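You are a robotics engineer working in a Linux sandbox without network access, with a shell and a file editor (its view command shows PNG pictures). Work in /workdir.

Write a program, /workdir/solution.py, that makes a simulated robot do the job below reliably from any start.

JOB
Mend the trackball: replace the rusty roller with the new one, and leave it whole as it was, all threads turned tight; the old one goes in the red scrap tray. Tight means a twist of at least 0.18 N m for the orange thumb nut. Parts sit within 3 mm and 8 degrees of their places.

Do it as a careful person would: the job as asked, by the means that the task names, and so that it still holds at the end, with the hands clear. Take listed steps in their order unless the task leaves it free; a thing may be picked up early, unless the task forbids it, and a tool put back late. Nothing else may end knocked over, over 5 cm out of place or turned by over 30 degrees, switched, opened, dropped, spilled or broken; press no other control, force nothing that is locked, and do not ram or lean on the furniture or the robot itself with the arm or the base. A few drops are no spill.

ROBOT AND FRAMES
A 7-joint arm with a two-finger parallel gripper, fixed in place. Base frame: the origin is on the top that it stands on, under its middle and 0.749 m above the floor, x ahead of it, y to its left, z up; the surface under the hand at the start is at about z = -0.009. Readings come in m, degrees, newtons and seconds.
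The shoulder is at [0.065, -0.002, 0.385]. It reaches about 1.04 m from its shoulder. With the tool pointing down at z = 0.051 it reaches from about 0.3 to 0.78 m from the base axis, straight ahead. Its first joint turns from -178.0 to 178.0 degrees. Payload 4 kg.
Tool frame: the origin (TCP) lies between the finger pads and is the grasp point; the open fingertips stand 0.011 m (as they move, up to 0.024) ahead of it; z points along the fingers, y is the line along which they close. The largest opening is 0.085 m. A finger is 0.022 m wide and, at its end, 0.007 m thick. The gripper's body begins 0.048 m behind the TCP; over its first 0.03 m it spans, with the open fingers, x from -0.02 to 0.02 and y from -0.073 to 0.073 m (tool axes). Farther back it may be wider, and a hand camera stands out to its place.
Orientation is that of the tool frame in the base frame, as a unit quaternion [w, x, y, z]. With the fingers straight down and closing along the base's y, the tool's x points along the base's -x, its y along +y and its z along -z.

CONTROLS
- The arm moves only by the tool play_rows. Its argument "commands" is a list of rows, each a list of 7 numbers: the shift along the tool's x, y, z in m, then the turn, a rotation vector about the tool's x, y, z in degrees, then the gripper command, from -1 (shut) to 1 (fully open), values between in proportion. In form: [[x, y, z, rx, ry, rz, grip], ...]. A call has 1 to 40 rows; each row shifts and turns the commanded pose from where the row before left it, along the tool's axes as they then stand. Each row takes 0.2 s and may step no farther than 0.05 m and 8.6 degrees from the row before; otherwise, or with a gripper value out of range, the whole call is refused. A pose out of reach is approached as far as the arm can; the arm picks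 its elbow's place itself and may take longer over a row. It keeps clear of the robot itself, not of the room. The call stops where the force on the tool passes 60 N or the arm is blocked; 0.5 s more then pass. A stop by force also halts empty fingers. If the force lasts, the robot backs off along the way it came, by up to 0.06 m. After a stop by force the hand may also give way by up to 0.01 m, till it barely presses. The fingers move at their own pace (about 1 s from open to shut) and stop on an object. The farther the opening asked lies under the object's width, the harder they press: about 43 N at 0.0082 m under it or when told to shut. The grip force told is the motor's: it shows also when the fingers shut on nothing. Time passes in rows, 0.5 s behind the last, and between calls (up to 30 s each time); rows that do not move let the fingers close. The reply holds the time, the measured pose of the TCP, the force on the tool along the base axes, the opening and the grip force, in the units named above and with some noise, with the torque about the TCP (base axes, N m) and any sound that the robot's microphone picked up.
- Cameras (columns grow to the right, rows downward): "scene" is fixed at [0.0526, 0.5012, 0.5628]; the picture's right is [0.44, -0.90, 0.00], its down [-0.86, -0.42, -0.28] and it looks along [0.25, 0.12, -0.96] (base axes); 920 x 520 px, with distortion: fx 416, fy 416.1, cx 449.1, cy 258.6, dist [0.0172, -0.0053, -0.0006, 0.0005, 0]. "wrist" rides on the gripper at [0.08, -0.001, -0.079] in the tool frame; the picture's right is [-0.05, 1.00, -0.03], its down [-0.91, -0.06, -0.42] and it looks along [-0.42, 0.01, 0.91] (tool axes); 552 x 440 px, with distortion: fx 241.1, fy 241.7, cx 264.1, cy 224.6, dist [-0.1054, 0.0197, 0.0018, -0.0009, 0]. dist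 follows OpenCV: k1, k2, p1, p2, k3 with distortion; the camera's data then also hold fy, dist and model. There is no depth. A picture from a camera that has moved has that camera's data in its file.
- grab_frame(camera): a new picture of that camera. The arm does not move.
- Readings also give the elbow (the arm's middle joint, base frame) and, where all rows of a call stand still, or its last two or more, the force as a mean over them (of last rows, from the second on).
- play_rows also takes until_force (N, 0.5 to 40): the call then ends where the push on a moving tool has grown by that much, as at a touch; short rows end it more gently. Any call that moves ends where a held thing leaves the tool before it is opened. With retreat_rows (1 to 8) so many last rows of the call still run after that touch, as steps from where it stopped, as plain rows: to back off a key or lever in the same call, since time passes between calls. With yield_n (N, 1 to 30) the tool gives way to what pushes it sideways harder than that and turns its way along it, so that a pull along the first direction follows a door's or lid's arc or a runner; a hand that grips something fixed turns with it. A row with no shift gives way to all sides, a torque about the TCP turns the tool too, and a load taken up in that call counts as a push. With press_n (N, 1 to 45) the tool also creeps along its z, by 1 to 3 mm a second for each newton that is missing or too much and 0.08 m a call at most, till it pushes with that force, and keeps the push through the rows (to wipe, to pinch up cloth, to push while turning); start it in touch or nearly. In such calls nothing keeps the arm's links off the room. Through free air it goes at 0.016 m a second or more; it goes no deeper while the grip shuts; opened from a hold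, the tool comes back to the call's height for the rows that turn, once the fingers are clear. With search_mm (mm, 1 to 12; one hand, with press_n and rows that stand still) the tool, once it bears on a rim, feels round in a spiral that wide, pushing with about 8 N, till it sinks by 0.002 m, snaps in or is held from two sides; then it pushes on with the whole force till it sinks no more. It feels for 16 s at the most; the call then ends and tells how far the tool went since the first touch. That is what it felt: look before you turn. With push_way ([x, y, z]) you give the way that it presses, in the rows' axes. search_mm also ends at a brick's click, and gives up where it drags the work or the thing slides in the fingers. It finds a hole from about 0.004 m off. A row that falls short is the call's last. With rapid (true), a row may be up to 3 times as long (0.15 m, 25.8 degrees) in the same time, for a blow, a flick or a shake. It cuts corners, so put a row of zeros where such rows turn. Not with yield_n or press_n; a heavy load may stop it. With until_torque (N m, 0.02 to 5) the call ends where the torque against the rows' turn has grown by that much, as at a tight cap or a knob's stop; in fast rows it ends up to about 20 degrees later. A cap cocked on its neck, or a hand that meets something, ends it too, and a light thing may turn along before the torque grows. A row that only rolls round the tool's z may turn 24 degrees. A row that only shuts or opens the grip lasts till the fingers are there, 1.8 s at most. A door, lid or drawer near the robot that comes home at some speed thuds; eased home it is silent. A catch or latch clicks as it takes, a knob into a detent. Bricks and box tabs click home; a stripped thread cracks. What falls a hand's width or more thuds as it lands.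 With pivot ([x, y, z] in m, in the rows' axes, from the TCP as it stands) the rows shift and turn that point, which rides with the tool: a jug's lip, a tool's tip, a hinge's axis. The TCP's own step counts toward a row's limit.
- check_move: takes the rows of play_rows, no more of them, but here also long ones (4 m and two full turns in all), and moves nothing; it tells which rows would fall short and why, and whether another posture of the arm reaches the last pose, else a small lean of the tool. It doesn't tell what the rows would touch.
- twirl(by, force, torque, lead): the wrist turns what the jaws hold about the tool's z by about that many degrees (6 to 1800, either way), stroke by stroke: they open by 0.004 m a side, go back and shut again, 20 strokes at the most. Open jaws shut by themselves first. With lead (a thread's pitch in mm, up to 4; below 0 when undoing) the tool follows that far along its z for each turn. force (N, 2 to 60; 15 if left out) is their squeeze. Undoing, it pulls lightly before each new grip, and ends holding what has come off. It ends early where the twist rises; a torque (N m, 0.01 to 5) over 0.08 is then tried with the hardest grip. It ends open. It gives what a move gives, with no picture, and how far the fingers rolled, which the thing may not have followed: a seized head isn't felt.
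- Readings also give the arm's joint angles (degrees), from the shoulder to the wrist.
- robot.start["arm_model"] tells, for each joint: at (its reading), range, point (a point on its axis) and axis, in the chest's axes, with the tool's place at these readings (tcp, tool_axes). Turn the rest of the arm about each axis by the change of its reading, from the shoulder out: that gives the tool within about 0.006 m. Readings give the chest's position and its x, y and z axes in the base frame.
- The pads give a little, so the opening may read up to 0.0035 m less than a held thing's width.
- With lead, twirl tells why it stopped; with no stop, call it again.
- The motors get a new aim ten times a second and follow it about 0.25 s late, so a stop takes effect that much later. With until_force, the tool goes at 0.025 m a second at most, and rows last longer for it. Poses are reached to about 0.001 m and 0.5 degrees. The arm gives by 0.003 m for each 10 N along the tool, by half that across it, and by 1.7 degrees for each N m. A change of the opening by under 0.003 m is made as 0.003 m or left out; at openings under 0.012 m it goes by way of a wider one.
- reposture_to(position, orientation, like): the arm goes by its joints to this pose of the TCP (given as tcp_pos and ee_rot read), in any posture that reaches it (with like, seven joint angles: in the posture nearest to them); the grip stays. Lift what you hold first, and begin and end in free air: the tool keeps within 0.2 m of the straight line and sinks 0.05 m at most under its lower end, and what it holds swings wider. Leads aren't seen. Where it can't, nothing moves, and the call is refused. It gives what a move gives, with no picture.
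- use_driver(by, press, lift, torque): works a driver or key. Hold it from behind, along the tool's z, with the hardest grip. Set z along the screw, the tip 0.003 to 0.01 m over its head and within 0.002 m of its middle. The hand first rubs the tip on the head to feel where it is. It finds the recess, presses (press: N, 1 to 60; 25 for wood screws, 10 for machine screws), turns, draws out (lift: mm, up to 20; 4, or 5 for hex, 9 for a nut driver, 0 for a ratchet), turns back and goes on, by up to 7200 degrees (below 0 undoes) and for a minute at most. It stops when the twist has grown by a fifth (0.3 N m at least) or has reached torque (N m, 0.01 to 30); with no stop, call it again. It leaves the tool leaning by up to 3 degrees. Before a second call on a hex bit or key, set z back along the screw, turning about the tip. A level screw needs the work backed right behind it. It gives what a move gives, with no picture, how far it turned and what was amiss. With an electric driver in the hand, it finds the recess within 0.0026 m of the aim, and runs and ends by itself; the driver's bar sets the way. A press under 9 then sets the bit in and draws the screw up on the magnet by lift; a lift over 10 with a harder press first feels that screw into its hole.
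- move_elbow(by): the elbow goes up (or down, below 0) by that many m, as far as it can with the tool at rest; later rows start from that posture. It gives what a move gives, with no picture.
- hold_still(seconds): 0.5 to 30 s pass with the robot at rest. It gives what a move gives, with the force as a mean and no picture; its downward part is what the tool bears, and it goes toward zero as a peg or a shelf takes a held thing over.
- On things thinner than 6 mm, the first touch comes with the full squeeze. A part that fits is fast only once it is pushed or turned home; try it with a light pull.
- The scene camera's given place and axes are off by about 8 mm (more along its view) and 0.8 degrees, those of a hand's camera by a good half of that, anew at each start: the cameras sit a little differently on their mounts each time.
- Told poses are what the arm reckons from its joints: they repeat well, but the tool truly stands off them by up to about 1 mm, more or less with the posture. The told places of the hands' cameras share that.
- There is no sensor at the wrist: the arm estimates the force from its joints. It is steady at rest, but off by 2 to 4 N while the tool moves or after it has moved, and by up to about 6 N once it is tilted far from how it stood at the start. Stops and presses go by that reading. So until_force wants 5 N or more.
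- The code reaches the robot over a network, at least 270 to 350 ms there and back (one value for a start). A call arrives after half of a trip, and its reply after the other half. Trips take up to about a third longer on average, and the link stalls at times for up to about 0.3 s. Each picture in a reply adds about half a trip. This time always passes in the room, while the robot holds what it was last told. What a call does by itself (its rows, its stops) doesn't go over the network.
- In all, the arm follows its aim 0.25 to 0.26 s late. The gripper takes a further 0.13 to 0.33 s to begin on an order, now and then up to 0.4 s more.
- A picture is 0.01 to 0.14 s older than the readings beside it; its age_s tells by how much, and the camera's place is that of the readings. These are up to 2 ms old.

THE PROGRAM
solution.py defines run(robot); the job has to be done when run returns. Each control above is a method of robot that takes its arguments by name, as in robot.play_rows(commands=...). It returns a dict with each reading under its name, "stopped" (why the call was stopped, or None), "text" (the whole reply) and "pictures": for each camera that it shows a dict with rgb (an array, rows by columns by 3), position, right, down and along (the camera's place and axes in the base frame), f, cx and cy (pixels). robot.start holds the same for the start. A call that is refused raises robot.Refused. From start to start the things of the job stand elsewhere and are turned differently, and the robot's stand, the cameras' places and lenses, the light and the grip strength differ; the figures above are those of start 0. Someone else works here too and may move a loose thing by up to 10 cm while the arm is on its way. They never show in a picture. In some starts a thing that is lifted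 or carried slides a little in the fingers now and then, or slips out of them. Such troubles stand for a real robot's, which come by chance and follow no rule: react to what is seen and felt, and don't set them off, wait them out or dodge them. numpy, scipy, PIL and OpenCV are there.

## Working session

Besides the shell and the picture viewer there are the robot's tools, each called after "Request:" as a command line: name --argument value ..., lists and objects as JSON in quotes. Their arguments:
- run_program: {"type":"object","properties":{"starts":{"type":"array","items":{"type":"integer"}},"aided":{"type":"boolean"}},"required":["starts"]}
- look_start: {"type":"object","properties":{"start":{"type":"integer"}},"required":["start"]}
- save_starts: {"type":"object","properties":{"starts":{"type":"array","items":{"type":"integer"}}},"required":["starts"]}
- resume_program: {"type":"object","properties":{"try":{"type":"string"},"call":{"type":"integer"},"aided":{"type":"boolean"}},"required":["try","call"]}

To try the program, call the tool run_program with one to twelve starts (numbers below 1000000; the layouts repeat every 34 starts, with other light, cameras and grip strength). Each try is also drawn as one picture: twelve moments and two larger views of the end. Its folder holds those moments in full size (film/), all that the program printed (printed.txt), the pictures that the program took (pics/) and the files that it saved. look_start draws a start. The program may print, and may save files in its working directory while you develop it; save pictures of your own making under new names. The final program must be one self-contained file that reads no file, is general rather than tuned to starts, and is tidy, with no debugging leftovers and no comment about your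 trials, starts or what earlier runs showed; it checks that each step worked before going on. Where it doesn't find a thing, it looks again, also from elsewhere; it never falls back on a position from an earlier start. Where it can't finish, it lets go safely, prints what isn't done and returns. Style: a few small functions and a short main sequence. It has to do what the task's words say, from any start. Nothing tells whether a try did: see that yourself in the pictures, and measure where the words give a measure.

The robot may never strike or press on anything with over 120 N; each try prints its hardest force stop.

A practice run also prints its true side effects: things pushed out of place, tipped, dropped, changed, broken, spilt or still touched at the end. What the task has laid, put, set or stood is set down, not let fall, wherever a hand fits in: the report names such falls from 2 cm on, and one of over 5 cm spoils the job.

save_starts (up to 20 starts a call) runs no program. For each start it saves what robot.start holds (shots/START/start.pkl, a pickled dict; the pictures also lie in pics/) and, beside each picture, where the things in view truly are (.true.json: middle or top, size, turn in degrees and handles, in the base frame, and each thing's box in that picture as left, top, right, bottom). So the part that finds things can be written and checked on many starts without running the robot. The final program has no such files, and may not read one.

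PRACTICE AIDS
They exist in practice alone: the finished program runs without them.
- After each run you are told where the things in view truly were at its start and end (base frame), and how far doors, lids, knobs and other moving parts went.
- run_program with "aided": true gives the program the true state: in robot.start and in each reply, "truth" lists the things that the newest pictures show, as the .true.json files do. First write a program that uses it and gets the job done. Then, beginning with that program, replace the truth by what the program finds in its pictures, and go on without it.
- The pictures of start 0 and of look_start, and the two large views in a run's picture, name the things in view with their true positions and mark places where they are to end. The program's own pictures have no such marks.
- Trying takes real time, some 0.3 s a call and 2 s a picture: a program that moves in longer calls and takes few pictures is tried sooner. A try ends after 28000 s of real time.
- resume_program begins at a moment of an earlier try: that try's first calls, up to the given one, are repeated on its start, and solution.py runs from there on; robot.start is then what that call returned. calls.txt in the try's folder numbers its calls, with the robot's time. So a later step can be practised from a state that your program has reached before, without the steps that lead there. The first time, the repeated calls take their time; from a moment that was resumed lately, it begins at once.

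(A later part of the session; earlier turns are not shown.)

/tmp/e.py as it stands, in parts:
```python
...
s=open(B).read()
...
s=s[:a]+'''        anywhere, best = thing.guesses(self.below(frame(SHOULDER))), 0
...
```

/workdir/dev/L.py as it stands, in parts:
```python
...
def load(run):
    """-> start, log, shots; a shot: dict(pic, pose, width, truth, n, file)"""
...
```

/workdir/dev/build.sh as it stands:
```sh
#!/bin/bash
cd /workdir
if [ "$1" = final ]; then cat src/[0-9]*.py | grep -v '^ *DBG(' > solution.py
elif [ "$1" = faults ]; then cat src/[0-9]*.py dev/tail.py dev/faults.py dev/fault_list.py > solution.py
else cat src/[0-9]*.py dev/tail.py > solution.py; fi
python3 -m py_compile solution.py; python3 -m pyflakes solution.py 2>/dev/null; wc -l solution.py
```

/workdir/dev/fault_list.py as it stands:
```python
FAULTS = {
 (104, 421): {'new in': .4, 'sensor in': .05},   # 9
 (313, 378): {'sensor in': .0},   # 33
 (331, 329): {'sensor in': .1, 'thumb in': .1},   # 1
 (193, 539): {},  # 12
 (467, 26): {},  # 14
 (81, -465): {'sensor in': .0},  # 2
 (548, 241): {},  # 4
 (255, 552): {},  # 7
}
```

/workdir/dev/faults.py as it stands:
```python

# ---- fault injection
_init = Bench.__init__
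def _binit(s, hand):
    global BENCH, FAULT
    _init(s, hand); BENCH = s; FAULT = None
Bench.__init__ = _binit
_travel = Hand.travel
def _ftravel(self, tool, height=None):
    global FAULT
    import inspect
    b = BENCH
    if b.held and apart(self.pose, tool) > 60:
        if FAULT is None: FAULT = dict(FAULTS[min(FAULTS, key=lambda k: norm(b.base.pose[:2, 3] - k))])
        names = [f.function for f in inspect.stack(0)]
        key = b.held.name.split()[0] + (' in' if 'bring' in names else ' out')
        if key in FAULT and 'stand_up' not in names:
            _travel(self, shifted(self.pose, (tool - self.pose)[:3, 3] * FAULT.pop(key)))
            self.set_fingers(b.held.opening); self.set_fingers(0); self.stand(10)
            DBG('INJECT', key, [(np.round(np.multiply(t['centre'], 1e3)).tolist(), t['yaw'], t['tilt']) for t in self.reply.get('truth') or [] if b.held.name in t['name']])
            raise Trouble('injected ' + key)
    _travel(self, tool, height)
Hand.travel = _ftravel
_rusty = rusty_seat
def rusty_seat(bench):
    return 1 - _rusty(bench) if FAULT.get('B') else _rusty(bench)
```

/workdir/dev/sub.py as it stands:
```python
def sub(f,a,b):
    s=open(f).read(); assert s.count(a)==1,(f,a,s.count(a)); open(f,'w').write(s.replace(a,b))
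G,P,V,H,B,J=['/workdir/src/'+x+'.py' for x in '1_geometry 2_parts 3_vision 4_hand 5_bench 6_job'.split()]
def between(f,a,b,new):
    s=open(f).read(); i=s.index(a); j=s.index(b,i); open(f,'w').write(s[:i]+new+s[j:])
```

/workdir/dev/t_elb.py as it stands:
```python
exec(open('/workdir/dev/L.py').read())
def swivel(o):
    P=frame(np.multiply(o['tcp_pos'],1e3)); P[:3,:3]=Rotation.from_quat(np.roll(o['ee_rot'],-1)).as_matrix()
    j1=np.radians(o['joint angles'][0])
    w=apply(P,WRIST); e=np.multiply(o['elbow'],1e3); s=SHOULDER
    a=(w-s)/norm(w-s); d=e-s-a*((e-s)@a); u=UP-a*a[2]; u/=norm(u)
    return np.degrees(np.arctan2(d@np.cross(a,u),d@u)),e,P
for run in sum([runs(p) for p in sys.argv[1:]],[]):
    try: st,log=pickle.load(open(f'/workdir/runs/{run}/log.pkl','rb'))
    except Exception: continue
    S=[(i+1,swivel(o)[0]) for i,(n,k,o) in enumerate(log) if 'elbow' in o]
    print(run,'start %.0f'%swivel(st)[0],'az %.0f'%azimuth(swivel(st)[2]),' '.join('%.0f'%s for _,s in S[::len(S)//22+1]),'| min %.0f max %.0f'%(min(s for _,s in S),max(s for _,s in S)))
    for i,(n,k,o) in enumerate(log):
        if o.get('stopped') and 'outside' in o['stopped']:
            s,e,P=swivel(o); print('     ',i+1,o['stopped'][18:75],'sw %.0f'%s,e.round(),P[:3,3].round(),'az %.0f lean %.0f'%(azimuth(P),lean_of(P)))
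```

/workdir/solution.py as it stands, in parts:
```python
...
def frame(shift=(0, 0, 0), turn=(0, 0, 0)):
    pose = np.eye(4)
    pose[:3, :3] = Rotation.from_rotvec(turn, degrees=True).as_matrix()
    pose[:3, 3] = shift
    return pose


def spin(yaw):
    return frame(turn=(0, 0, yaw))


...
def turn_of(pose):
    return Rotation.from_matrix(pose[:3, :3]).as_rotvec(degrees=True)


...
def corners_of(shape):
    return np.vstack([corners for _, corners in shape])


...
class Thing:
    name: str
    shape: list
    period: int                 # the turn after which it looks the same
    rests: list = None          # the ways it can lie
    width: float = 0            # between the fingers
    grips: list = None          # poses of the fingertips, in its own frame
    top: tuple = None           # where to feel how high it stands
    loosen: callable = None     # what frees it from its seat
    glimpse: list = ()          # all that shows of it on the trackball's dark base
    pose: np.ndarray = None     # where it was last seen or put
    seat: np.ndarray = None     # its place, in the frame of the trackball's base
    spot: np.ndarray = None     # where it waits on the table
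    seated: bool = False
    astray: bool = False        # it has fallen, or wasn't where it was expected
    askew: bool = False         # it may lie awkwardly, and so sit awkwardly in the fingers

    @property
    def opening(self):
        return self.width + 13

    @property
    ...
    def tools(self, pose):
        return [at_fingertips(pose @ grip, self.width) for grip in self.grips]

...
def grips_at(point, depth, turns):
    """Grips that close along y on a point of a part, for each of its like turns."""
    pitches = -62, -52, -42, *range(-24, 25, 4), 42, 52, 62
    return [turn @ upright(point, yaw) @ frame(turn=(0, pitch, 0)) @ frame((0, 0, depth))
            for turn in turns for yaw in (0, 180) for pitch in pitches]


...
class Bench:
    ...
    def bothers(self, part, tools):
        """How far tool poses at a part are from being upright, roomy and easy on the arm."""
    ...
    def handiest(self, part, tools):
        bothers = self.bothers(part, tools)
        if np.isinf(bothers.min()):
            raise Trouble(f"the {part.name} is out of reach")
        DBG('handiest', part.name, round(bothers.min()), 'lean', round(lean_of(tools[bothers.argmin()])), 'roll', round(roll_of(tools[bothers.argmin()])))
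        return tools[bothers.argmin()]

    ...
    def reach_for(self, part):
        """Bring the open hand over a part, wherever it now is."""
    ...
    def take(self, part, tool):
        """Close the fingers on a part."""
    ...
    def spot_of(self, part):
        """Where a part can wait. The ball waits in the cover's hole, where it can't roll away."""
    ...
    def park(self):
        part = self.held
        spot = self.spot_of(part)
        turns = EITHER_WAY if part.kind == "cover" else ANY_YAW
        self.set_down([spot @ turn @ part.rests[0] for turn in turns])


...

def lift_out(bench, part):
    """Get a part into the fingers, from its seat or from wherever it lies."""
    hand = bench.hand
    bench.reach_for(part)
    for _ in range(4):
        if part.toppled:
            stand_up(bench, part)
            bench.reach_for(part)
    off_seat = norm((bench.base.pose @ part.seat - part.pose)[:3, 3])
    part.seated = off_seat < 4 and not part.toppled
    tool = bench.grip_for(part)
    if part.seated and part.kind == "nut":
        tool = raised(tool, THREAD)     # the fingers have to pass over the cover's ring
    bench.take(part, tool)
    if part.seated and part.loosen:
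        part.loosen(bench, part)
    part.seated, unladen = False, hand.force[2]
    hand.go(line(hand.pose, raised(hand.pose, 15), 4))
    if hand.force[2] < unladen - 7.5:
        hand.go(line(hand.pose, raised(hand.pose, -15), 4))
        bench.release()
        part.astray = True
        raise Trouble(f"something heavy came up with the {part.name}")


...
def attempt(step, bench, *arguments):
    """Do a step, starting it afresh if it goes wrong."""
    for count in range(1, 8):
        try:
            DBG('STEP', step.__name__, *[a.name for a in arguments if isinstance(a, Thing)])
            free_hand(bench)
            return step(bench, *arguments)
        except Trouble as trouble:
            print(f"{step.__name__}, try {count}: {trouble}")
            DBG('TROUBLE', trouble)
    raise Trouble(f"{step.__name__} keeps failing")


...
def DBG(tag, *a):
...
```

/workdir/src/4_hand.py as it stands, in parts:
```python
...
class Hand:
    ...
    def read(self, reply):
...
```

Request:
run_program --starts '[2041,2049,2073,2042,2052,2054,2044,2047]' --aided true

```text
start 2041: the program ran to its end; ended at 2053 s after 795 calls; force stops 0; side effects: none; picture: runs/039_start2041/film.png
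truly, at the start (base frame, m): trackball base middle [0.331, 0.329, 0.031], turned 129.0 degrees; new roller middle [0.251, 0.146, 0.014], turned 82.0 degrees; red ball middle [0.331, 0.329, 0.047], turned 129.0 degrees; trackball cover middle [0.331, 0.329, 0.062], turned 129.0 degrees; orange thumb nut middle [0.368, 0.284, 0.063], turned 129.0 degrees; orange thumb nut middle [0.295, 0.373, 0.063], turned 129.0 degrees; scrap top [0.382, 0.697, -0.002], turned 54.0 degrees; spares tray middle [0.211, 0.147, 0.005], turned 82.0 degrees
truly, at the end (base frame, m): trackball base middle [0.326, 0.332, 0.031], turned 131.0 degrees; new roller middle [0.345, 0.354, 0.026], turned 131.0 degrees; steel roller middle [0.342, 0.307, 0.026], turned -139.0 degrees; red ball middle [0.325, 0.332, 0.047], turned 128.0 degrees; trackball cover middle [0.326, 0.333, 0.062], turned 131.0 degrees; orange thumb nut middle [0.364, 0.289, 0.063], turned 122.0 degrees; orange thumb nut middle [0.287, 0.375, 0.063], turned 89.0 degrees; rusty roller middle [0.394, 0.673, 0.008], turned 26.0 degrees; scrap top [0.383, 0.696, -0.002], turned 54.0 degrees; spares tray middle [0.21, 0.147, 0.005], turned 82.0 degrees; trackball leaflet middle [-0.012, 0.487, 0.127], turned 75.0 degrees; red scrap tray middle [0.383, 0.696, 0.009], turned 54.0 degrees
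plug_in, try 1: injected sensor in
plug_in, try 2: something lies where the sensor was to be set down
plug_in, try 3: a move ended early (stopped in row 13: the held thing left the tool; the commanded pose is now the measured one)
plug_in, try 4: something is in the way at the sensor
plug_in, try 5: something is in the way at the sensor
plug_in, try 6: something is in the way at the sensor
screw_on, try 1: injected thumb in
calls 795 real 2545 cpu 199

start 2049: the program ran to its end; ended at 882 s after 258 calls; force stops 0; side effects: none; picture: runs/039_start2049/film.png
truly, at the start (base frame, m): trackball base middle [0.104, 0.421, 0.029], turned 135.0 degrees; new roller middle [0.216, 0.197, 0.012], turned 96.0 degrees; red ball middle [0.104, 0.421, 0.046], turned 135.0 degrees; trackball cover middle [0.104, 0.421, 0.06], turned 135.0 degrees; orange thumb nut middle [0.146, 0.379, 0.062], turned 135.0 degrees; orange thumb nut middle [0.063, 0.462, 0.062], turned 135.0 degrees; scrap top [0.106, 0.775, -0.004], turned 93.0 degrees; trackball leaflet middle [-0.162, 0.473, 0.124], turned 91.0 degrees
truly, at the end (base frame, m): trackball base middle [0.104, 0.421, 0.029], turned 135.0 degrees; new roller middle [0.216, 0.197, 0.012], turned 96.0 degrees; steel roller middle [0.123, 0.397, 0.024], turned -135.0 degrees; idler roller middle [0.075, 0.42, 0.024], turned 90.0 degrees; red ball middle [0.173, 0.596, 0.02], turned 120.0 degrees; trackball cover middle [0.173, 0.599, 0.002], turned -46.0 degrees; optical sensor middle [0.021, 0.573, 0.008], turned 90.0 degrees; optical sensor middle [0.099, 0.374, 0.031], turned -135.0 degrees; orange thumb nut middle [0.216, 0.329, -0.001], turned 98.0 degrees; orange thumb nut middle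 [-0.007, 0.512, -0.001], turned 45.0 degrees; rusty roller middle [0.14, 0.533, 0.003], turned -11.0 degrees; scrap top [0.106, 0.775, -0.004], turned 93.0 degrees; red scrap tray middle [0.106, 0.775, 0.006], turned 93.0 degrees; trackball leaflet middle [-0.162, 0.473, 0.124], turned 91.0 degrees; spares tray middle [0.176, 0.189, 0.003], turned 96.0 degrees; red lead plug middle [-0.241, 0.707, -0.003], turned 93.0 degrees
scrap, try 1: a move ended early (stopped in row 5: the held thing left the tool; the commanded pose is now the measured one)
scrap, try 2: something is in the way at the rusty roller
scrap, try 3: something is in the way at the rusty roller
scrap, try 4: something is in the way at the rusty roller
scrap, try 5: something is in the way at the rusty roller
scrap, try 6: something is in the way at the rusty roller
scrap, try 7: something is in the way at the rusty roller
Stopped, as scrap keeps failing. Not done: swap the roller, close the trackball.
calls 258 real 1026 cpu 143

start 2073: the program ran to its end; ended at 1455 s after 616 calls; force stops 0; side effects: none; picture: runs/039_start2073/film.png
truly, at the start (base frame, m): trackball base middle [0.313, 0.378, 0.035], turned 19.0 degrees; new roller middle [0.169, 0.148, 0.016], turned 61.0 degrees; red ball middle [0.313, 0.378, 0.052], turned 19.0 degrees; trackball cover middle [0.313, 0.378, 0.067], turned 19.0 degrees; orange thumb nut middle [0.256, 0.358, 0.068], turned 19.0 degrees; orange thumb nut middle [0.371, 0.398, 0.068], turned 19.0 degrees; scrap top [0.481, 0.607, -0.001], turned 43.0 degrees; trackball leaflet middle [0.046, 0.524, 0.128], turned 58.0 degrees; spares tray middle [0.13, 0.165, 0.007], turned 61.0 degrees; red scrap tray middle [0.481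, 0.607, 0.009], turned 43.0 degrees
truly, at the end (base frame, m): trackball base middle [0.315, 0.377, 0.035], turned 18.0 degrees; red ball middle [0.315, 0.377, 0.052], turned 6.0 degrees; trackball cover middle [0.315, 0.376, 0.067], turned 18.0 degrees; orange thumb nut middle [0.257, 0.358, 0.068], turned 40.0 degrees; orange thumb nut middle [0.373, 0.396, 0.068], turned -138.0 degrees; rusty roller middle [0.483, 0.583, 0.01], turned 44.0 degrees; scrap top [0.481, 0.607, -0.001], turned 43.0 degrees; red scrap tray middle [0.481, 0.607, 0.009], turned 43.0 degrees; trackball leaflet middle [0.046, 0.524, 0.128], turned 58.0 degrees; spares tray middle [0.13, 0.165, 0.007], turned 62.0 degrees
plug_in, try 1: injected sensor in
calls 616 real 1799 cpu 87

start 2042: the program ran to its end; ended at 1618 s after 669 calls; force stops 0; side effects: none; picture: runs/039_start2042/film.png
truly, at the start (base frame, m): trackball base middle [0.081, -0.465, 0.036], turned 133.0 degrees; new roller middle [0.189, -0.787, 0.019], turned 87.0 degrees; red ball middle [0.081, -0.465, 0.052], turned 133.0 degrees; trackball cover middle [0.081, -0.465, 0.066], turned 133.0 degrees; orange thumb nut middle [0.119, -0.506, 0.067], turned 133.0 degrees; orange thumb nut middle [0.042, -0.423, 0.067], turned 133.0 degrees; rusty roller middle [0.099, -0.442, 0.031], turned 133.0 degrees; scrap top [0.046, -0.213, 0.004], turned 135.0 degrees; red scrap tray middle [0.046, -0.213, 0.015], turned 135.0 degrees
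truly, at the end (base frame, m): trackball base middle [0.081, -0.464, 0.036], turned 132.0 degrees; red ball middle [0.081, -0.464, 0.052], turned 139.0 degrees; trackball cover middle [0.082, -0.464, 0.066], turned 132.0 degrees; orange thumb nut middle [0.119, -0.506, 0.067], turned 141.0 degrees; orange thumb nut middle [0.043, -0.422, 0.067], turned 174.0 degrees; rusty roller middle [0.051, -0.236, 0.013], turned 100.0 degrees; scrap top [0.046, -0.213, 0.004], turned 135.0 degrees; trackball leaflet middle [-0.16, -0.557, 0.132], turned 104.0 degrees; spares tray middle [0.15, -0.788, 0.01], turned 87.0 degrees; red scrap tray middle [0.046, -0.213, 0.015], turned 135.0 degrees
plug_in, try 1: injected sensor in
plug_in, try 2: something lies where the sensor was to be set down
calls 669 real 2126 cpu 132

start 2052: the program ran to its end; ended at 1427 s after 640 calls; force stops 0; side effects: none; picture: runs/039_start2052/film.png
truly, at the start (base frame, m): trackball base middle [0.193, 0.539, 0.027], turned 73.0 degrees; new roller middle [0.249, 0.123, 0.011], turned 87.0 degrees; red ball middle [0.193, 0.539, 0.043], turned 73.0 degrees; trackball cover middle [0.193, 0.539, 0.056], turned 73.0 degrees; orange thumb nut middle [0.177, 0.487, 0.058], turned 73.0 degrees; orange thumb nut middle [0.209, 0.592, 0.058], turned 73.0 degrees; scrap top [0.327, 0.692, -0.004], turned 45.0 degrees
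truly, at the end (base frame, m): trackball base middle [0.189, 0.54, 0.027], turned 75.0 degrees; red ball middle [0.189, 0.54, 0.043], turned 73.0 degrees; trackball cover middle [0.19, 0.541, 0.056], turned 75.0 degrees; orange thumb nut middle [0.175, 0.487, 0.058], turned 19.0 degrees; orange thumb nut middle [0.203, 0.593, 0.058], turned -95.0 degrees; rusty roller middle [0.328, 0.662, 0.005], turned -75.0 degrees; scrap top [0.327, 0.692, -0.004], turned 45.0 degrees; red scrap tray middle [0.327, 0.692, 0.005], turned 45.0 degrees; trackball leaflet middle [-0.034, 0.471, 0.125], turned 80.0 degrees; red lead plug middle [-0.023, 0.737, -0.002], turned 84.0 degrees; red patch lead middle [-0.184, 0.746, -0.005]
calls 640 real 1851 cpu 37

start 2054: the program ran to its end; ended at 1360 s after 635 calls; force stops 0; side effects: none; picture: runs/039_start2054/film.png
truly, at the start (base frame, m): trackball base middle [0.467, 0.026, 0.029], turned -6.0 degrees; new roller middle [0.236, -0.131, 0.012], turned 14.0 degrees; red ball middle [0.467, 0.026, 0.045], turned -6.0 degrees; trackball cover middle [0.467, 0.026, 0.06], turned -6.0 degrees; orange thumb nut middle [0.41, 0.032, 0.061], turned -6.0 degrees; orange thumb nut middle [0.524, 0.02, 0.061], turned -6.0 degrees; scrap top [0.818, 0.038, -0.003], turned -2.0 degrees
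truly, at the end (base frame, m): trackball base middle [0.465, 0.027, 0.029], turned -9.0 degrees; red ball middle [0.465, 0.027, 0.045], turned 16.0 degrees; trackball cover middle [0.466, 0.026, 0.059], turned -9.0 degrees; orange thumb nut middle [0.409, 0.036, 0.061], turned -8.0 degrees; orange thumb nut middle [0.522, 0.018, 0.061], turned 172.0 degrees; rusty roller middle [0.805, 0.017, 0.007], turned -30.0 degrees; scrap top [0.818, 0.037, -0.003], turned -2.0 degrees; trackball leaflet middle [0.47, 0.268, 0.125], turned 10.0 degrees; red scrap tray middle [0.818, 0.037, 0.007], turned -2.0 degrees; spares tray middle [0.223, -0.093, 0.003], turned 14.0 degrees
calls 635 real 1820 cpu 37

start 2044: the program ran to its end; ended at 1343 s after 584 calls; force stops 0; side effects: none; picture: runs/039_start2044/film.png
truly, at the start (base frame, m): trackball base middle [0.548, 0.241, 0.031], turned -167.0 degrees; new roller middle [0.757, 0.38, 0.013], turned 168.0 degrees; red ball middle [0.548, 0.24, 0.047], turned -167.0 degrees; trackball cover middle [0.548, 0.241, 0.062], turned -167.0 degrees; orange thumb nut middle [0.605, 0.254, 0.063], turned -167.0 degrees; orange thumb nut middle [0.491, 0.227, 0.063], turned -167.0 degrees; scrap top [0.173, 0.204, -0.003], turned -141.0 degrees; trackball leaflet middle [0.542, -0.038, 0.126], turned -171.0 degrees; red lead plug middle [0.283, -0.149, -0.001], turned -168.0 degrees; orange lead plug middle [0.259, -0.18, -0.001], turned 164.0 degrees; red patch lead middle [0.332, -0.283, -0.005]; orange lead plug middle [0.244, -0.187, -0.001], turned 172.0 degrees
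truly, at the end (base frame, m): trackball base middle [0.548, 0.242, 0.031], turned -168.0 degrees; red ball middle [0.548, 0.242, 0.047], turned 178.0 degrees; trackball cover middle [0.548, 0.243, 0.062], turned -169.0 degrees; orange thumb nut middle [0.605, 0.254, 0.063], turned -149.0 degrees; orange thumb nut middle [0.49, 0.231, 0.063], turned 26.0 degrees; rusty roller middle [0.174, 0.23, 0.007], turned -170.0 degrees; scrap top [0.173, 0.204, -0.003], turned -141.0 degrees; spares tray middle [0.752, 0.34, 0.004], turned 168.0 degrees; trackball leaflet middle [0.542, -0.038, 0.126], turned -171.0 degrees
screw_on, try 1: the fingers missed the thumb nut
calls 584 real 1660 cpu 53

start 2047: the program ran to its end; ended at 1653 s after 692 calls; force stops 0; side effects: none; picture: runs/039_start2047/film.png
truly, at the start (base frame, m): trackball base middle [0.255, 0.552, 0.031], turned -177.0 degrees; new roller middle [0.43, 0.738, 0.014], turned -126.0 degrees; red ball middle [0.255, 0.552, 0.047], turned -177.0 degrees; trackball cover middle [0.255, 0.552, 0.061], turned -177.0 degrees; orange thumb nut middle [0.311, 0.555, 0.063], turned -177.0 degrees; orange thumb nut middle [0.198, 0.549, 0.063], turned -177.0 degrees; scrap top [0.063, 0.249, -0.002], turned -156.0 degrees; trackball leaflet middle [0.464, 0.295, 0.127], turned -131.0 degrees; red lead plug middle [0.313, 0.1, 0.001], turned -94.0 degrees
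truly, at the end (base frame, m): trackball base middle [0.254, 0.551, 0.031], turned -178.0 degrees; red ball middle [0.254, 0.551, 0.047], turned -179.0 degrees; trackball cover middle [0.255, 0.552, 0.061], turned -178.0 degrees; orange thumb nut middle [0.311, 0.554, 0.063], turned -1.0 degrees; orange thumb nut middle [0.197, 0.549, 0.063], turned 110.0 degrees; rusty roller middle [0.068, 0.27, 0.008], turned -66.0 degrees; scrap top [0.063, 0.249, -0.002], turned -156.0 degrees; spares tray middle [0.463, 0.718, 0.005], turned -126.0 degrees; trackball leaflet middle [0.464, 0.295, 0.127], turned -131.0 degrees; red scrap tray middle [0.063, 0.249, 0.008], turned -156.0 degrees
put_in, try 1: a move ended early (stopped in row 6: the held thing left the tool; the commanded pose is now the measured one)
calls 692 real 2299 cpu 53
```

```bash
cd /workdir && python3 dev/audit.py '039*' 2>&1 | cut -c1-220 | tail -30; python3 dev/t_elb.py '039*'; sed -n '/TROUBLE a move ended/,$p' runs/039_start2049/log.txt | grep -v "camera\|raise_elbow\|rise<" | cut -c1-200 | head -44; ls runs/039_start2049/d*inspect*
```

```text
039_2041 new 9 d1.5 a2 {} F35 [['0.31', '0.58'], ['0.38', '0.56']] touch [0.1, 1.3, 0.1, -0.2, -0.5, -0.5] S 1 L 18
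039_2042 new 9 d1.0 a0 {} F39 [['0.45', '0.26'], ['0.23', '0.3']] touch [0.4, 0.5, 0.2, 0.2, -0.1, -0.4] S 0 L 16
039_2044 new 9 d2.1 a0 {} F32 [['0.33', '0.48'], ['0.43', '0.42']] touch [-0.0, 0.2, -0.1, -0.1, -0.8, -0.6] S 0 L 13
039_2047 new 9 d1.4 a0 {'rusty': 22} F35 [['0.57', '0.51'], ['0.49', '0.34']] touch [0.2, 1.6, 0.1, 0.0, -0.3, -0.5] S 0 L 13
039_2049 rus 9 d25.0 a0 {} F35 [] touch [] S 0 L 5
039_2052 new 9 d1.4 a0 {'rusty': 7} F33 [['0.68', '0.91'], ['0.37', '0.59']] touch [-0.1, 1.4, -0.0, -0.4, -0.5, -0.5] S 0 L 12
039_2054 new 9 d1.7 a0 {'rusty': 7} F45 [['0.57', '0.53'], ['0.29', '0.68']] touch [0.1, 1.4, 0.0, -0.2, -0.6, -0.4] S 0 L 12
039_2073 new 9 d1.2 a0 {'rusty': 22} F41 [['0.29', '0.45'], ['0.23', '0.34']] touch [0.2, 1.3, -0.0, -0.1, -0.3, -0.5] S 0 L 14
039_start2041 start 6 az 47 2 20 14 3 2 -3 5 -56 -10 -46 2 -0 20 -15 59 23 61 8 -3 59 21 59 | min -56 max 64
039_start2042 start -2 az -62 -3 -16 1 12 21 15 19 24 -13 18 21 31 59 25 24 21 3 9 21 26 35 74 | min -77 max 74
039_start2044 start -27 az -4 -9 40 18 46 17 10 4 16 6 8 23 42 62 66 28 66 4 57 60 19 24 9 | min -48 max 70
039_start2047 start 10 az 36 10 43 1 47 25 13 -15 4 -10 11 4 15 19 67 39 67 10 15 17 21 65 66 | min -52 max 75
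039_start2049 start 4 az 97 2 -4 -7 30 30 -7 13 -13 -13 -15 1 -17 10 11 22 15 18 26 28 27 27 28 | min -29 max 32
039_start2052 start 12 az 35 13 22 2 47 15 27 14 9 8 11 -13 61 65 68 66 70 55 61 54 58 70 57 | min -47 max 74
039_start2054 start -2 az -45 11 -13 4 12 2 1 15 14 12 4 43 23 19 47 38 5 -1 16 34 60 65 63 | min -20 max 71
039_start2073 start 4 az 54 2 -38 -2 1 -6 -6 11 15 39 4 3 5 -20 -4 -18 -17 2 51 65 69 70 55 | min -53 max 73
  # 189 TROUBLE a move ended early (stopped in row 5: the held thing left the tool; the commanded pose is now the measured one) 
  # 189 STEP scrap rusty roller 
190 t562 play<set_fingers<free_hand<attempt 1  [124.0, 450.8, 140.8] F [-2.68, -0.34, -0.07] T -0.03 w28.8 j [63, 44, -29, 103, 31, 40, 24]
191 t563 play<set_fingers<reach_for<lift_out 1  [124.0, 450.8, 140.8] F [-2.68, -0.35, -0.07] T -0.03 w60.0 j [63, 44, -29, 103, 31, 40, 24]
192 t567 play<travel<_ftravel<wide_views 15  [162.9, 446.0, 330.2] F [-1.83, -1.3, 0.23] T 0.0 w60.0 j [46, 32, -49, 89, 25, 70, 73]
  # 193 hunt rusty roller 0.75 at [126.0, 524.2, 29.5] y163 err [-12.0, -0.8, 26.5] dy-177 tilt140
194 t577 play<travel<_ftravel<inspect 13  [144.0, 516.9, 141.2] F [-0.3, -1.6, 1.5] T -0.08 w60.0 j [61, 52, -34, 89, 35, 50, 49]
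196 t583 play<travel<_ftravel<inspect 25  [115.7, 520.9, 141.3] F [-0.4, 0.03, 0.68] T -0.05 w60.0 j [87, 46, 5, 89, -5, 45, -73]
  # 197 inspect rusty roller 0.44 up [0.12 0.   0.99] at [135.3, 501.8, 65.2] y130 err [-2.7, -23.2, 62.2] dy150 tilt140
  # 197 inspect rusty roller 0.7 up [0.12 0.   0.99] at [129.4, 529.1, 6.5] y158 err [-8.6, 4.1, 3.5] dy178 tilt140
  # 197 handiest rusty roller 209 lean 1 roll 76 
198 t606 play<travel<_ftravel<take 25  [132.8, 527.6, 141.6] F [-1.78, -1.19, -0.1] T -0.08 w28.8 j [64, 52, -34, 86, 35, 52, 49]
199 t610 play<settle<take<lift_out 4 {'until_force': 15} [132.4, 528.0, 52.8] F [-0.1, -1.1, 1.3] T 0.04 w28.8 j [66, 61, -29, 87, 40, 43, 45]
200 t613 play<feel<take<lift_out<scrap 10 {'until_force': 12} [134.0, 531.5, 35.2] F [-1.5, -0.2, 2.1] T -0.11 w28.8 j [67, 63, -27, 87, 41, 41, 44] stopped in row 10: the force on the tool changed by
  # 200 TROUBLE something is in the way at the rusty roller 
  # 200 STEP scrap rusty roller 
202 t617 play<set_fingers<reach_for<lift_out 1  [133.9, 531.3, 141.1] F [-0.56, 0.42, -1.71] T -0.09 w60.0 j [64, 53, -33, 86, 35, 52, 48]
203 t620 play<travel<_ftravel<wide_views 12  [173.3, 522.3, 329.5] F [0.34, -1.64, -0.87] T -0.12 w60.0 j [55, 41, -44, 72, 28, 77, 74]
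  # 204 hunt rusty roller 0.75 at [127.6, 531.8, 29.5] y162 err [-11.4, 3.8, 26.5] dy179 tilt132
205 t630 play<travel<_ftravel<inspect 12  [144.3, 524.4, 141.5] F [-1.1, 0.7, -0.7] T -0.24 w60.0 j [62, 52, -33, 87, 34, 51, 51]
207 t637 play<travel<_ftravel<inspect 25  [116.6, 529.0, 141.9] F [-0.88, -0.69, 1.48] T -0.06 w60.0 j [87, 47, 6, 87, -6, 46, -72]
  # 208 inspect rusty roller 0.37 up [0.12 0.   0.99] at [105.6, 500.7, 8.0] y131 err [-33.4, -27.3, 5.0] dy148 tilt132
  # 208 inspect rusty roller 0.67 up [0.12 0.   0.99] at [129.9, 531.7, 8.0] y161 err [-9.1, 3.7, 5.0] dy178 tilt132
  # 208 handiest rusty roller 229 lean 3 roll 81 
209 t659 play<travel<_ftravel<take 25  [146.1, 526.2, 141.4] F [-1.7, -1.4, 1.0] T -0.2 w28.8 j [59, 53, -36, 87, 34, 51, 56]
210 t664 play<settle<take<lift_out 4 {'until_force': 15} [146.0, 525.7, 51.3] F [-1.2, -2.1, -0.2] T -0.08 w28.8 j [61, 62, -31, 88, 39, 41, 53]
211 t665 play<settle<take<lift_out 2  [147.4, 526.3, 51.1] F [-1.6, -2.4, -0.5] T -0.12 w28.8 j [61, 62, -31, 88, 39, 41, 53]
212 t668 play<feel<take<lift_out<scrap 10 {'until_force': 12} [148.0, 530.1, 34.4] F [-1.5, -2.5, 2.2] T -0.13 w28.8 j [62, 63, -30, 88, 40, 38, 52] stopped in row 10: the force on the tool changed by
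  # 212 TROUBLE something is in the way at the rusty roller 
  # 212 STEP scrap rusty roller 
214 t672 play<set_fingers<reach_for<lift_out 1  [148.3, 530.1, 140.5] F [-0.36, -3.07, 0.61] T -0.12 w60.0 j [59, 53, -36, 87, 34, 50, 56]
215 t675 play<travel<_ftravel<wide_views 11  [173.0, 525.1, 329.4] F [-0.17, -1.27, -0.66] T -0.19 w60.0 j [55, 41, -45, 72, 28, 78, 74]
  # 216 hunt rusty roller 0.75 at [136.4, 529.4, 29.5] y-18 err [-2.6, 1.4, 26.5] dy-1 tilt133
217 t685 play<travel<_ftravel<inspect 12  [146.7, 524.4, 141.8] F [-0.9, -2.4, 0.1] T -0.01 w60.0 j [62, 52, -34, 87, 35, 52, 50]
219 t692 play<travel<_ftravel<inspect 25  [118.3, 528.9, 141.5] F [-1.3, -0.7, -2.2] T -0.01 w60.0 j [86, 47, 5, 88, -5, 46, -72]
  # 220 inspect rusty roller 0.46 up [0.12 0.   0.99] at [139.0, 542.8, 5.1] y-48 err [-0.0, 14.8, 2.1] dy-31 tilt133
  # 220 inspect rusty roller 0.66 up [0.12 0.   0.99] at [130.4, 532.0, 5.8] y160 err [-8.6, 4.0, 2.8] dy177 tilt133
  # 220 handiest rusty roller 242 lean 1 roll 77 
221 t714 play<travel<_ftravel<take 25  [125.6, 534.1, 141.5] F [-0.67, -1.82, 0.27] T -0.09 w28.8 j [65, 53, -34, 85, 35, 53, 50]
222 t719 play<settle<take<lift_out 4 {'until_force': 15} [124.9, 533.8, 51.5] F [-1.2, -0.5, 1.0] T 0.03 w28.8 j [67, 61, -29, 86, 40, 44, 47]
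223 t722 play<feel<take<lift_out<scrap 10 {'until_force': 12} [126.0, 537.1, 35.0] F [-0.5, -2.0, 1.5] T -0.1 w29.2 j [68, 63, -28, 86, 41, 41, 46] stopped in row 10: the force on the tool changed by 
  # 223 TROUBLE something is in the way at the rusty roller 
  # 223 STEP scrap rusty roller 
225 t725 play<set_fingers<reach_for<lift_out 1  [126.0, 537.8, 140.6] F [-0.94, -1.86, 0.02] T -0.17 w60.0 j [65, 53, -33, 85, 36, 52, 50]
runs/039_start2049/d197_inspect_rustyroller.png
runs/039_start2049/d208_inspect_rustyroller.png
runs/039_start2049/d220_inspect_rustyroller.png
runs/039_start2049/d231_inspect_rustyroller.png
runs/039_start2049/d242_inspect_rustyroller.png
runs/039_start2049/d253_inspect_rustyroller.png
```

```bash
cd /workdir && python3 - <<'E'
exec(open('/workdir/dev/L.py').read())
st,log,shots=load('039_start2049')
ims=[cv2.imread(s['file']) for s in shots if s['n'] in (195,197)]
cv2.imwrite('dev/m.png',np.hstack(ims))
print([t for t in log[196][2]['truth'] if 'rusty' in t['name'] or 'cover' in t['name']])
E
```

```text
[{'name': 'trackball cover', 'centre': [0.171, 0.589, 0.002], 'size': [0.148, 0.13, 0.02], 'yaw': -46.0, 'tilt': 0, 'foot_top_z': [-0.009, 0.012]}, {'name': 'rusty roller', 'centre': [0.138, 0.525, 0.003], 'size': [0.048, 0.026, 0.026], 'yaw': -20.0, 'tilt': 140, 'foot_top_z': [-0.02, 0.027]}]
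```

View /workdir/dev/m.png

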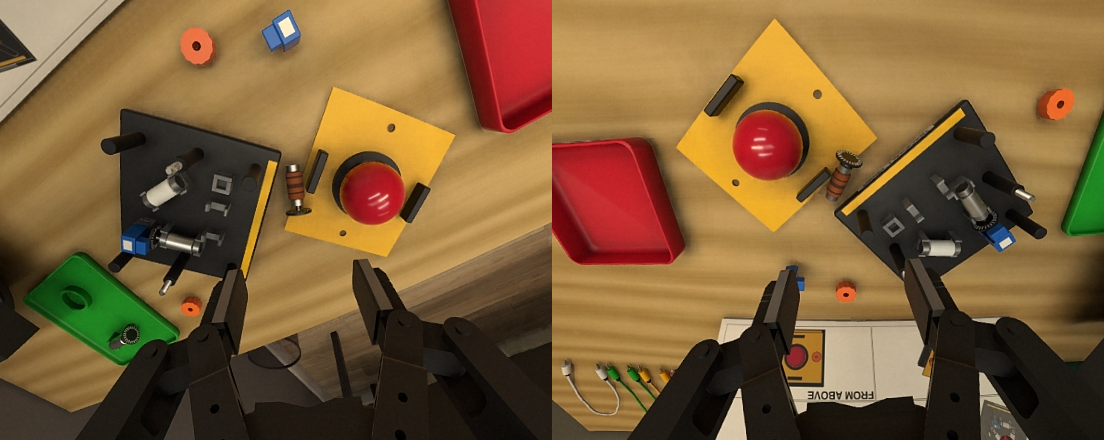

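```bash
cd /workdir && for r in runs/039_*; do echo $r $(grep -h "# [0-9]* nip\|STEP screw_on" $r/log.txt | awk '{if($3=="STEP")printf "| "; else printf "%s ",$4}'); done; grep -h "# [0-9]* nip\|# [0-9]* push" runs/039_start2042/log.txt | tail -6;  grep -h "# [0-9]* nip\|# [0-9]* push" runs/039_start2073/log.txt | tail -6; echo; grep -B14 "TROUBLE the fingers missed" runs/039_start2044/log.txt | cut -c1-170; echo; grep -h "  #" runs/039_start2042/log.txt | sed -n '/INJECT/,/STEP put_in/p' | cut -c1-170
```

```text
runs/039_start2041 | | 0.08 0.01 -0.02 0.02 0.0 0.06 0.12 -0.04 -0.03 0.31 0.58 | -0.02 0.09 0.14 -0.0 -0.06 0.02 0.06 0.03 0.08 0.38 0.56
runs/039_start2042 | 0.11 0.02 0.06 0.11 0.08 -0.04 0.04 0.45 0.26 | -0.03 0.16 -0.1 -0.02 -0.02 -0.01 0.03 0.29 0.2 0.23 0.3
runs/039_start2044 | | -0.04 0.07 -0.01 0.08 0.04 -0.0 0.15 0.33 0.48 | 0.03 0.04 0.11 0.09 -0.02 -0.01 0.12 0.43 0.42
runs/039_start2047 | -0.0 0.02 -0.02 -0.01 -0.01 0.05 0.02 0.06 0.08 0.03 0.57 0.51 | 0.02 0.07 0.09 0.03 0.08 0.04 -0.05 0.15 0.06 0.07 0.49 0.34
runs/039_start2049
runs/039_start2052 | 0.08 -0.02 0.13 0.1 -0.08 -0.04 -0.06 -0.07 0.22 0.68 0.91 | -0.12 0.2 -0.03 -0.04 0.05 -0.04 -0.09 -0.04 0.13 -0.07 0.37 0.59
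runs/039_start2054 | 0.03 0.05 0.13 -0.02 0.0 -0.08 -0.01 0.15 0.0 0.2 0.57 0.53 | -0.03 0.1 0.02 0.2 0.05 0.01 -0.0 0.09 0.07 0.05 0.29 0.68
runs/039_start2073 | 0.08 0.1 -0.01 0.11 -0.13 0.1 0.14 0.29 0.45 | 0.08 -0.07 -0.01 -0.01 -0.08 -0.03 -0.06 -0.06 0.23 0.34
  # 633 push [-5.   8.  18.5] -4.3 97 0.05 0.25 
  # 635 nip 0.2 [0.39 0.27 0.35 0.11 0.19 0.16] 0.03 
  # 647 push [-5.   8.9 18.1] -2.9 95 -0.02 0.28 
  # 649 nip 0.23 [0.35 0.42 0.29 0.26 0.19 0.18] 0.01 
  # 659 push [-1.7  4.3 18.1] -0.6 96 -0.01 0.28 
  # 661 nip 0.3 [0.41 0.5  0.35 0.38 0.26 0.23] -0.02 
  # 584 push [-1.5 -4.2 25.2] -0.4 -124 -0.01 0.26 
  # 586 nip -0.06 [-0.1  -0.1  -0.09 -0.11 -0.08  0.03] -0.01 
  # 598 push [ 2.3 -8.  24.7] -1.9 -17 -0.13 0.28 
  # 600 nip 0.23 [ 0.33  0.41 -0.08 -0.21 -0.17  0.65] -0.23 
  # 606 push [-1.5 -4.7 23.1] -0.5 113 -0.17 0.28 
  # 608 nip 0.34 [0.31 0.38] -0.01 

  # 273 touch cover [ 0.4  0.3 -0.1] 
274 t746 play<rise<check_seat<put_in 4  [587.1, 292.0, 143.2] F [-0.3, 0.7, -0.2] T -0.08 w0.0 j [25, 55, -8, 70, 8, 56, -21]
  # 274 STEP screw_on thumb nut 
275 t747 play<set_fingers<reach_for<lift_out 1  [587.2, 291.8, 143.1] F [-0.28, 0.7, -0.19] T -0.03 w60.8 j [25, 55, -8, 69, 8, 57, -21]
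  # 275 handiest thumb nut 1 lean 0 roll 75 
276 t753 play<travel<_ftravel<find 22  [451.7, 104.9, 143.0] F [-0.32, 0.88, 0.23] T -0.15 w60.8 j [-4, 40, -28, 114, 32, 34, 46]
277 look<look_for<find<reach_for<lift_out<bring {'camera': 'wrist'}
  # 277 spot thumb nut 1.0 at [451.7, 106.6, 1.3] y75 err [0.7, 1.6, 0.3] dy-60 tilt0
  # 277 handiest thumb nut 1 lean 0 roll 74 
278 t756 play<travel<_ftravel<take 6  [452.0, 106.7, 143.6] F [-0.74, -1.16, 0.23] T -0.07 w37.6 j [-4, 40, -28, 113, 31, 35, 46]
279 t762 play<settle<take<lift_out 4 {'until_force': 15} [452.0, 106.4, 38.8] F [-0.5, -1.0, 2.0] T 0.07 w37.6 j [4, 52, -15, 114, 40, 19, 38]
280 t764 play<feel<take<lift_out<bring 7 {'until_force': 12} [451.9, 106.6, 19.9] F [-0.2, -1.3, 0.9] T -0.08 w37.6 j [6, 55, -13, 114, 40, 17, 37]
281 t766 play<set_fingers<take<lift_out 1  [451.8, 106.7, 20.1] F [-0.06, -1.52, 0.48] T -0.02 w0.0 j [7, 54, -12, 114, 41, 16, 36]
282 t767 play<set_fingers<take<lift_out 1  [451.7, 106.7, 20.0] F [-0.03, -1.47, 0.41] T -0.03 w38.0 j [7, 54, -12, 114, 41, 16, 36]
  # 282 TROUBLE the fingers missed the thumb nut 

  # 217 INJECT sensor in [([115.0, -603.0, 15.0], 14.0, 90), ([73.0, -510.0, 37.0], -138.0, 0)] 
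  # 217 TROUBLE injected sensor in 
  # 217 STEP plug_in sensor 
  # 221 hunt sensor 0.87 at [113.8, -601.4, 24.2] y28 err [-1.2, 1.6, 9.2] dy14 tilt90
  # 225 inspect sensor 0.78 up [-1.    0.03  0.09] at [114.8, -602.6, 14.7] y46 err [-0.2, 0.4, -0.3] dy32 tilt90
  # 225 stand_up 313.0 267.0 [-1.  0.  0.] 
  # 225 handiest sensor 35 lean 5 roll 113 
  # 230 handiest sensor 0 lean 0 roll 62 
  # 232 grasp sensor [ 0.   0.  -0.3] [-0. -0. -0.] 0.48 0.48 at [42.6, -645.6, 132.0] y-42 err [-0.4, 0.4, 0.0] dy152 tilt95
  # 234 lower sensor [-0.3  0.   2.1] 
  # 241 spot sensor 0.75 at [41.6, -645.8, 10.2] y-31 err [0.6, 1.2, -0.8] dy179 tilt90
  # 241 stand_up 221.0 0.0 [0. 0. 1.] 
  # 241 handiest sensor 20 lean 20 roll 59 
  # 246 handiest sensor 199 lean 70 roll -28 
  # 249 grasp sensor [ 0. -0. -0.] [ 0. -0. -0.] 0.95 0.95 at [30.1, -633.6, 129.3] y-120 err [0.1, 0.4, -0.7] dy-0 tilt1
  # 251 lower sensor [ 0.5  1.7 32. ] 
  # 251 TROUBLE something lies where the sensor was to be set down 
  # 251 STEP plug_in sensor 
  # 256 spot_for 41 
  # 256 handiest sensor 72 lean 70 roll -136 
  # 259 grasp sensor [-0.   0.   0.3] [ 0. -0. -0.] 0.79 0.8 at [149.8, -347.0, 131.7] y150 err [-0.2, 1.0, 0.7] dy-0 tilt0
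  # 261 lower sensor [0.5 0.8 1.2] 
  # 268 spot sensor 0.0 at [41.6, -645.8, 10.2] y-31 err [-31.4, -135.8, -26.8] dy107 tilt0
  # 270 hunt sensor 0.0 at [23.9, -635.1, 15.0] y-31 err [-49.1, -125.1, -22.0] dy107 tilt0
  # 270 hunt sensor 0.69 at [150.2, -346.8, 15.0] y147 err [0.2, 1.2, -1.0] dy-3 tilt0
  # 274 inspect sensor 0.9 up [0. 0. 1.] at [149.5, -346.5, 15.6] y150 err [-0.5, 1.5, -0.4] dy0 tilt0
  # 274 handiest sensor 0 lean 0 roll 46 
  # 280 handiest sensor 1 lean 0 roll 78 
  # 282 grasp sensor [-0.  -0.  -0.7] [ 0. -0.  0.] 0.27 0.36 at [32.4, -639.3, 121.3] y164 err [-0.6, 0.7, 0.3] dy0 tilt1
  # 284 lower sensor [ 0.3 -0.4  0.3] 
  # 289 handiest sensor 1 lean 0 roll 78 
  # 291 spot sensor 0.89 at [33.8, -639.2, 15.0] y165 err [-0.2, 0.8, -1.0] dy-0 tilt0
  # 291 handiest sensor 1 lean 0 roll 77 
  # 297 handiest sensor 129 lean 0 roll 40 
  # 299 spot trackball 0.83 at [80.2, -464.4, 6.7] y132 err [0.2, 0.6, -29.3] dy0 tilt0
  # 299 handiest sensor 129 lean 0 roll 40 
  # 301 grasp sensor [-0.   0.  -1.3] [-0.  0. -0.] 0.24 0.32 at [77.5, -419.2, 124.0] y132 err [-0.5, 0.8, 1.0] dy0 tilt0
  # 301 handiest sensor 129 lean 0 roll 40 
  # 306 lower sensor [ 0.3 -0.1  0.4] 
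  # 308 handiest sensor 6 lean 0 roll -50 
  # 313 touch sensor [ 0.7 -0.7  0.5] 
  # 314 STEP put_in ball 
```

```bash
cd /workdir && grep -h "  #" runs/039_start2041/log.txt | sed -n '/INJECT/,/STEP put_in/p' | grep -v "hunt\|STEP" | cut -c1-150 | head -50
```

```text
  # 232 INJECT sensor in [([178.0, 328.0, 11.0], -107.0, 180), ([321.0, 283.0, 33.0], -141.0, 0)] 
  # 232 TROUBLE injected sensor in 
  # 240 inspect sensor 0.7 up [ 0.  0. -1.] at [177.4, 328.1, 11.4] y-107 err [-0.6, 0.1, 0.4] dy-0 tilt180
  # 240 stand_up 555.0 295.0 [-1.  0.  0.] 
  # 240 handiest sensor 185 lean 60 roll -178 
  # 246 handiest sensor 37 lean 30 roll -148 
  # 248 grasp sensor [-0.   0.  -0.6] [ 0. -0.  0.] 0.23 0.24 at [172.6, 388.2, 131.4] y93 err [0.6, -0.8, 0.4] dy29 tilt90
  # 250 lower sensor [0.4 0.1 1. ] 
  # 257 spot sensor 0.74 at [173.7, 391.0, 5.6] y98 err [-0.3, 0.0, -0.4] dy173 tilt90
  # 257 stand_up 272.0 0.0 [0. 0. 1.] 
  # 257 handiest sensor 20 lean 20 roll 30 
  # 261 handiest sensor 250 lean 70 roll 125 
  # 263 grasp sensor [ 0.   0.  -0.7] [-0. -0.  0.] 0.81 0.9 at [182.7, 374.9, 136.3] y-165 err [-0.3, -0.1, 0.3] dy-0 tilt0
  # 265 lower sensor [-0.6  1.  31.8] 
  # 265 TROUBLE something lies where the sensor was to be set down 
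  # 270 spot_for 43 
  # 270 handiest sensor 201 lean 70 roll -84 
  # 272 grasp sensor [-2.8  0.   2.5] [-0. -0.  0.] 0.59 0.82 at [450.3, 499.6, 133.3] y-30 err [1.3, -1.4, -3.7] dy0 tilt0
  # 274 lower sensor [ 0.3 -0.1 -0.1] 
  # 281 spot sensor 0.0 at [173.7, 391.0, 5.6] y98 err [-147.3, 108.0, -27.4] dy-121 tilt0
  # 287 inspect sensor 0.88 up [0. 0. 1.] at [449.6, 501.4, 10.8] y-30 err [-0.4, 0.4, -0.2] dy-0 tilt0
  # 287 handiest sensor 1 lean 0 roll 98 
  # 294 handiest sensor 0 lean 0 roll 2 
  # 296 grasp sensor [-0.   0.  -1.4] [0. 0. 0.] 0.24 0.41 at [178.3, 377.6, 119.3] y-105 err [0.3, 0.6, 2.3] dy0 tilt0
  # 298 lower sensor [ 0.  -0.2  0.2] 
  # 303 handiest sensor 0 lean 0 roll 2 
  # 305 spot sensor 0.88 at [178.6, 378.0, 10.5] y-105 err [-0.4, 0.0, -0.5] dy-0 tilt0
  # 305 handiest sensor 0 lean 0 roll 2 
  # 310 handiest sensor 118 lean 0 roll -106 
  # 311 TROUBLE a move ended early (stopped in row 13: the held thing left the tool; the commanded pose is now the measured one) 
  # 319 inspect sensor 0.77 up [-1.  0.  0.] at [290.4, 442.3, 5.9] y-100 err [0.4, 0.3, -0.1] dy-179 tilt90
  # 319 stand_up 291.0 0.0 [0. 0. 1.] 
  # 319 handiest sensor 191 lean 30 roll -162 
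  # 322 TROUBLE something is in the way at the sensor 
  # 326 spot sensor 0.74 at [290.1, 442.2, 5.9] y-101 err [0.1, 0.2, -0.1] dy-180 tilt90
  # 326 stand_up 347.0 142.0 [-1.  0.  0.] 
  # 326 handiest sensor 174 lean 0 roll 107 
  # 329 TROUBLE something is in the way at the sensor 
  # 333 spot sensor 0.76 at [290.8, 445.0, 5.9] y-100 err [-0.2, 0.0, -0.1] dy180 tilt90
  # 333 stand_up 361.0 142.0 [-1.  0.  0.] 
  # 333 handiest sensor 185 lean 0 roll 17 
  # 336 TROUBLE something is in the way at the sensor 
  # 340 spot sensor 0.68 at [290.6, 445.3, 5.9] y-100 err [-0.4, 0.3, -0.1] dy180 tilt90
  # 340 stand_up 431.0 0.0 [0. 0. 1.] 
  # 340 handiest sensor 307 lean 30 roll -163 
  # 345 handiest sensor 63 lean 60 roll -149 
  # 347 grasp sensor [ 0.  -0.  -0.2] [ 0. -0. -0.] 0.78 0.78 at [176.3, 377.9, 134.8] y-75 err [-0.7, 0.9, 0.8] dy0 tilt1
  # 349 lower sensor [-0.2 -0.4  0.4] 
  # 354 handiest sensor 0 lean 0 roll 32 
  # 356 spot sensor 0.82 at [176.0, 377.3, 10.5] y-75 err [0.0, 0.3, -0.5] dy-0 tilt0
```

```bash
cd /workdir && grep -l "crack" runs/*/log.txt | head; cp -r src dev/src_039 && cat > /tmp/e.py <<'E'
exec(open('dev/sub.py').read())
sub(B,'''    glimpse: list = ()          # all that shows of it on the trackball's dark base
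''','''    glimpse: list = ()          # all that shows of it on the trackball's dark base
    slack: float = 13           # how much wider the fingers open to pass over it
''')
sub(B,"        return self.width + 13\n","        return self.width + self.slack\n")
sub(J,'''def lift_out(bench, part):''','''def pull_clear(bench, roller):
    """If a roller has rolled up against something, take it by its ends and lay it in the open."""
    def bother(way):
        return bench.bothers(way, way.tools(roller.pose)).min()

    level = frame(turn=-turn_of(roller.rests[0])) @ spin(90)
    by_ends = replace(roller, width=np.ptp(corners_of(roller.shape)[:, 0]), slack=22,
                      grips=grips_at((0, 0, 0), 5, [level]))
    DBG('pull_clear', round(bother(by_ends), 0), round(bother(roller), 0))
    if bother(by_ends) + 40 < bother(roller):
        by_ends.spot = bench.spot_of(roller)
        bench.take(by_ends, bench.handiest(by_ends, by_ends.tools(roller.pose)))
        bench.park()
        roller.pose, roller.askew = by_ends.pose, False
        bench.reach_for(roller)


def lift_out(bench, part):''')
sub(J,'''    part.seated = off_seat < 4 and not part.toppled
''','''    part.seated = off_seat < 4 and not part.toppled
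    if part.kind == "roller" and part.askew and not part.seated:
        pull_clear(bench, part)
''')
sub(J,"for count in range(1, 8):","for count in range(1, 10):")
E
python3 /tmp/e.py && cat > dev/replay.py <<'E'

# ---- replay of a logged try up to a call
import glob as _gl, os as _os
class _Replay:
    def __init__(s, r):
        s.r = r; s.Refused = r.Refused; d = '/workdir/runs/' + REPLAY[0]
        s.start, log = _pk.load(open(d + '/log.pkl', 'rb'))
        files = sorted(_gl.glob(d + '/pics/*.png'), key=lambda f: int(_os.path.basename(f).split('_')[0]))
        s.files = files[-sum(n == 'grab_frame' for n, _, _ in log):]; s.log = log[:REPLAY[1]]
    def __getattr__(s, name):
        def call(**kw):
            if not s.log: return getattr(s.r, name)(**kw)
            if name == 'move_elbow' and s.log[0][0] != name: raise s.Refused('no')
            n, k, o = s.log.pop(0)
            assert n == name, (n, name, len(s.log))
            if n == 'grab_frame': o['pictures'][k['camera']]['rgb'] = cv2.imread(s.files.pop(0))[:, :, ::-1]
            return o
        return call
_run2 = run
def run(robot): _run2(_Replay(robot))
E
dev/build.sh && cat dev/replay.py >> solution.py && cat >> solution.py <<'E'
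REPLAY = ('039_start2049', 189)
def put_in(*a): raise SystemError('enough')
E
```

```text
1584 solution.py
```

Request:
resume_program --try "039_start2049" --call 189 --aided true

```text
start 2049: the program ran to its end; ended at 999 s after 96 calls; force stops 0; side effects: none; picture: runs/040_start2049/film.png
truly, at the start (base frame, m): trackball base middle [0.104, 0.421, 0.029], turned 135.0 degrees; new roller middle [0.216, 0.197, 0.012], turned 96.0 degrees; red ball middle [0.104, 0.421, 0.046], turned 135.0 degrees; trackball cover middle [0.104, 0.421, 0.06], turned 135.0 degrees; orange thumb nut middle [0.146, 0.379, 0.062], turned 135.0 degrees; orange thumb nut middle [0.063, 0.462, 0.062], turned 135.0 degrees; scrap top [0.106, 0.775, -0.004], turned 93.0 degrees; trackball leaflet middle [-0.162, 0.473, 0.124], turned 91.0 degrees
truly, at the end (base frame, m): trackball base middle [0.106, 0.42, 0.029], turned 133.0 degrees; new roller middle [0.216, 0.197, 0.012], turned 96.0 degrees; steel roller middle [0.124, 0.396, 0.024], turned -137.0 degrees; idler roller middle [0.077, 0.421, 0.024], turned 88.0 degrees; red ball middle [0.133, 0.612, 0.02], turned 53.0 degrees; trackball cover middle [0.137, 0.609, 0.002], turned -57.0 degrees; optical sensor middle [0.086, 0.543, 0.001], turned -27.0 degrees; optical sensor middle [0.1, 0.373, 0.031], turned -137.0 degrees; orange thumb nut middle [0.216, 0.329, -0.001], turned 98.0 degrees; orange thumb nut middle [-0.007, 0.516, -0.001], turned 46.0 degrees; rusty roller middle [0.085, 0.749, 0.006], turned -115.0 degrees; scrap top [0.106, 0.775, -0.004], turned 93.0 degrees; red scrap tray middle [0.106, 0.775, 0.006], turned 93.0 degrees; red lead plug middle [-0.241, 0.707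, -0.003], turned 93.0 degrees; trackball leaflet middle [-0.2, 0.483, 0.124], turned 100.0 degrees; green lead plug middle [-0.232, 0.93, -0.003], turned 92.0 degrees
scrap, try 1: a move ended early (stopped in row 5: the held thing left the tool; the commanded pose is now the measured one)
scrap, try 2: the fingers missed the rusty roller
scrap, try 3: the fingers missed the rusty roller
CRASH SystemError('enough') [('run', 1527), ('swap_roller', 1508), ('attempt', 1459), ('put_in', 1606)]
calls 285 real 508 cpu 167
```

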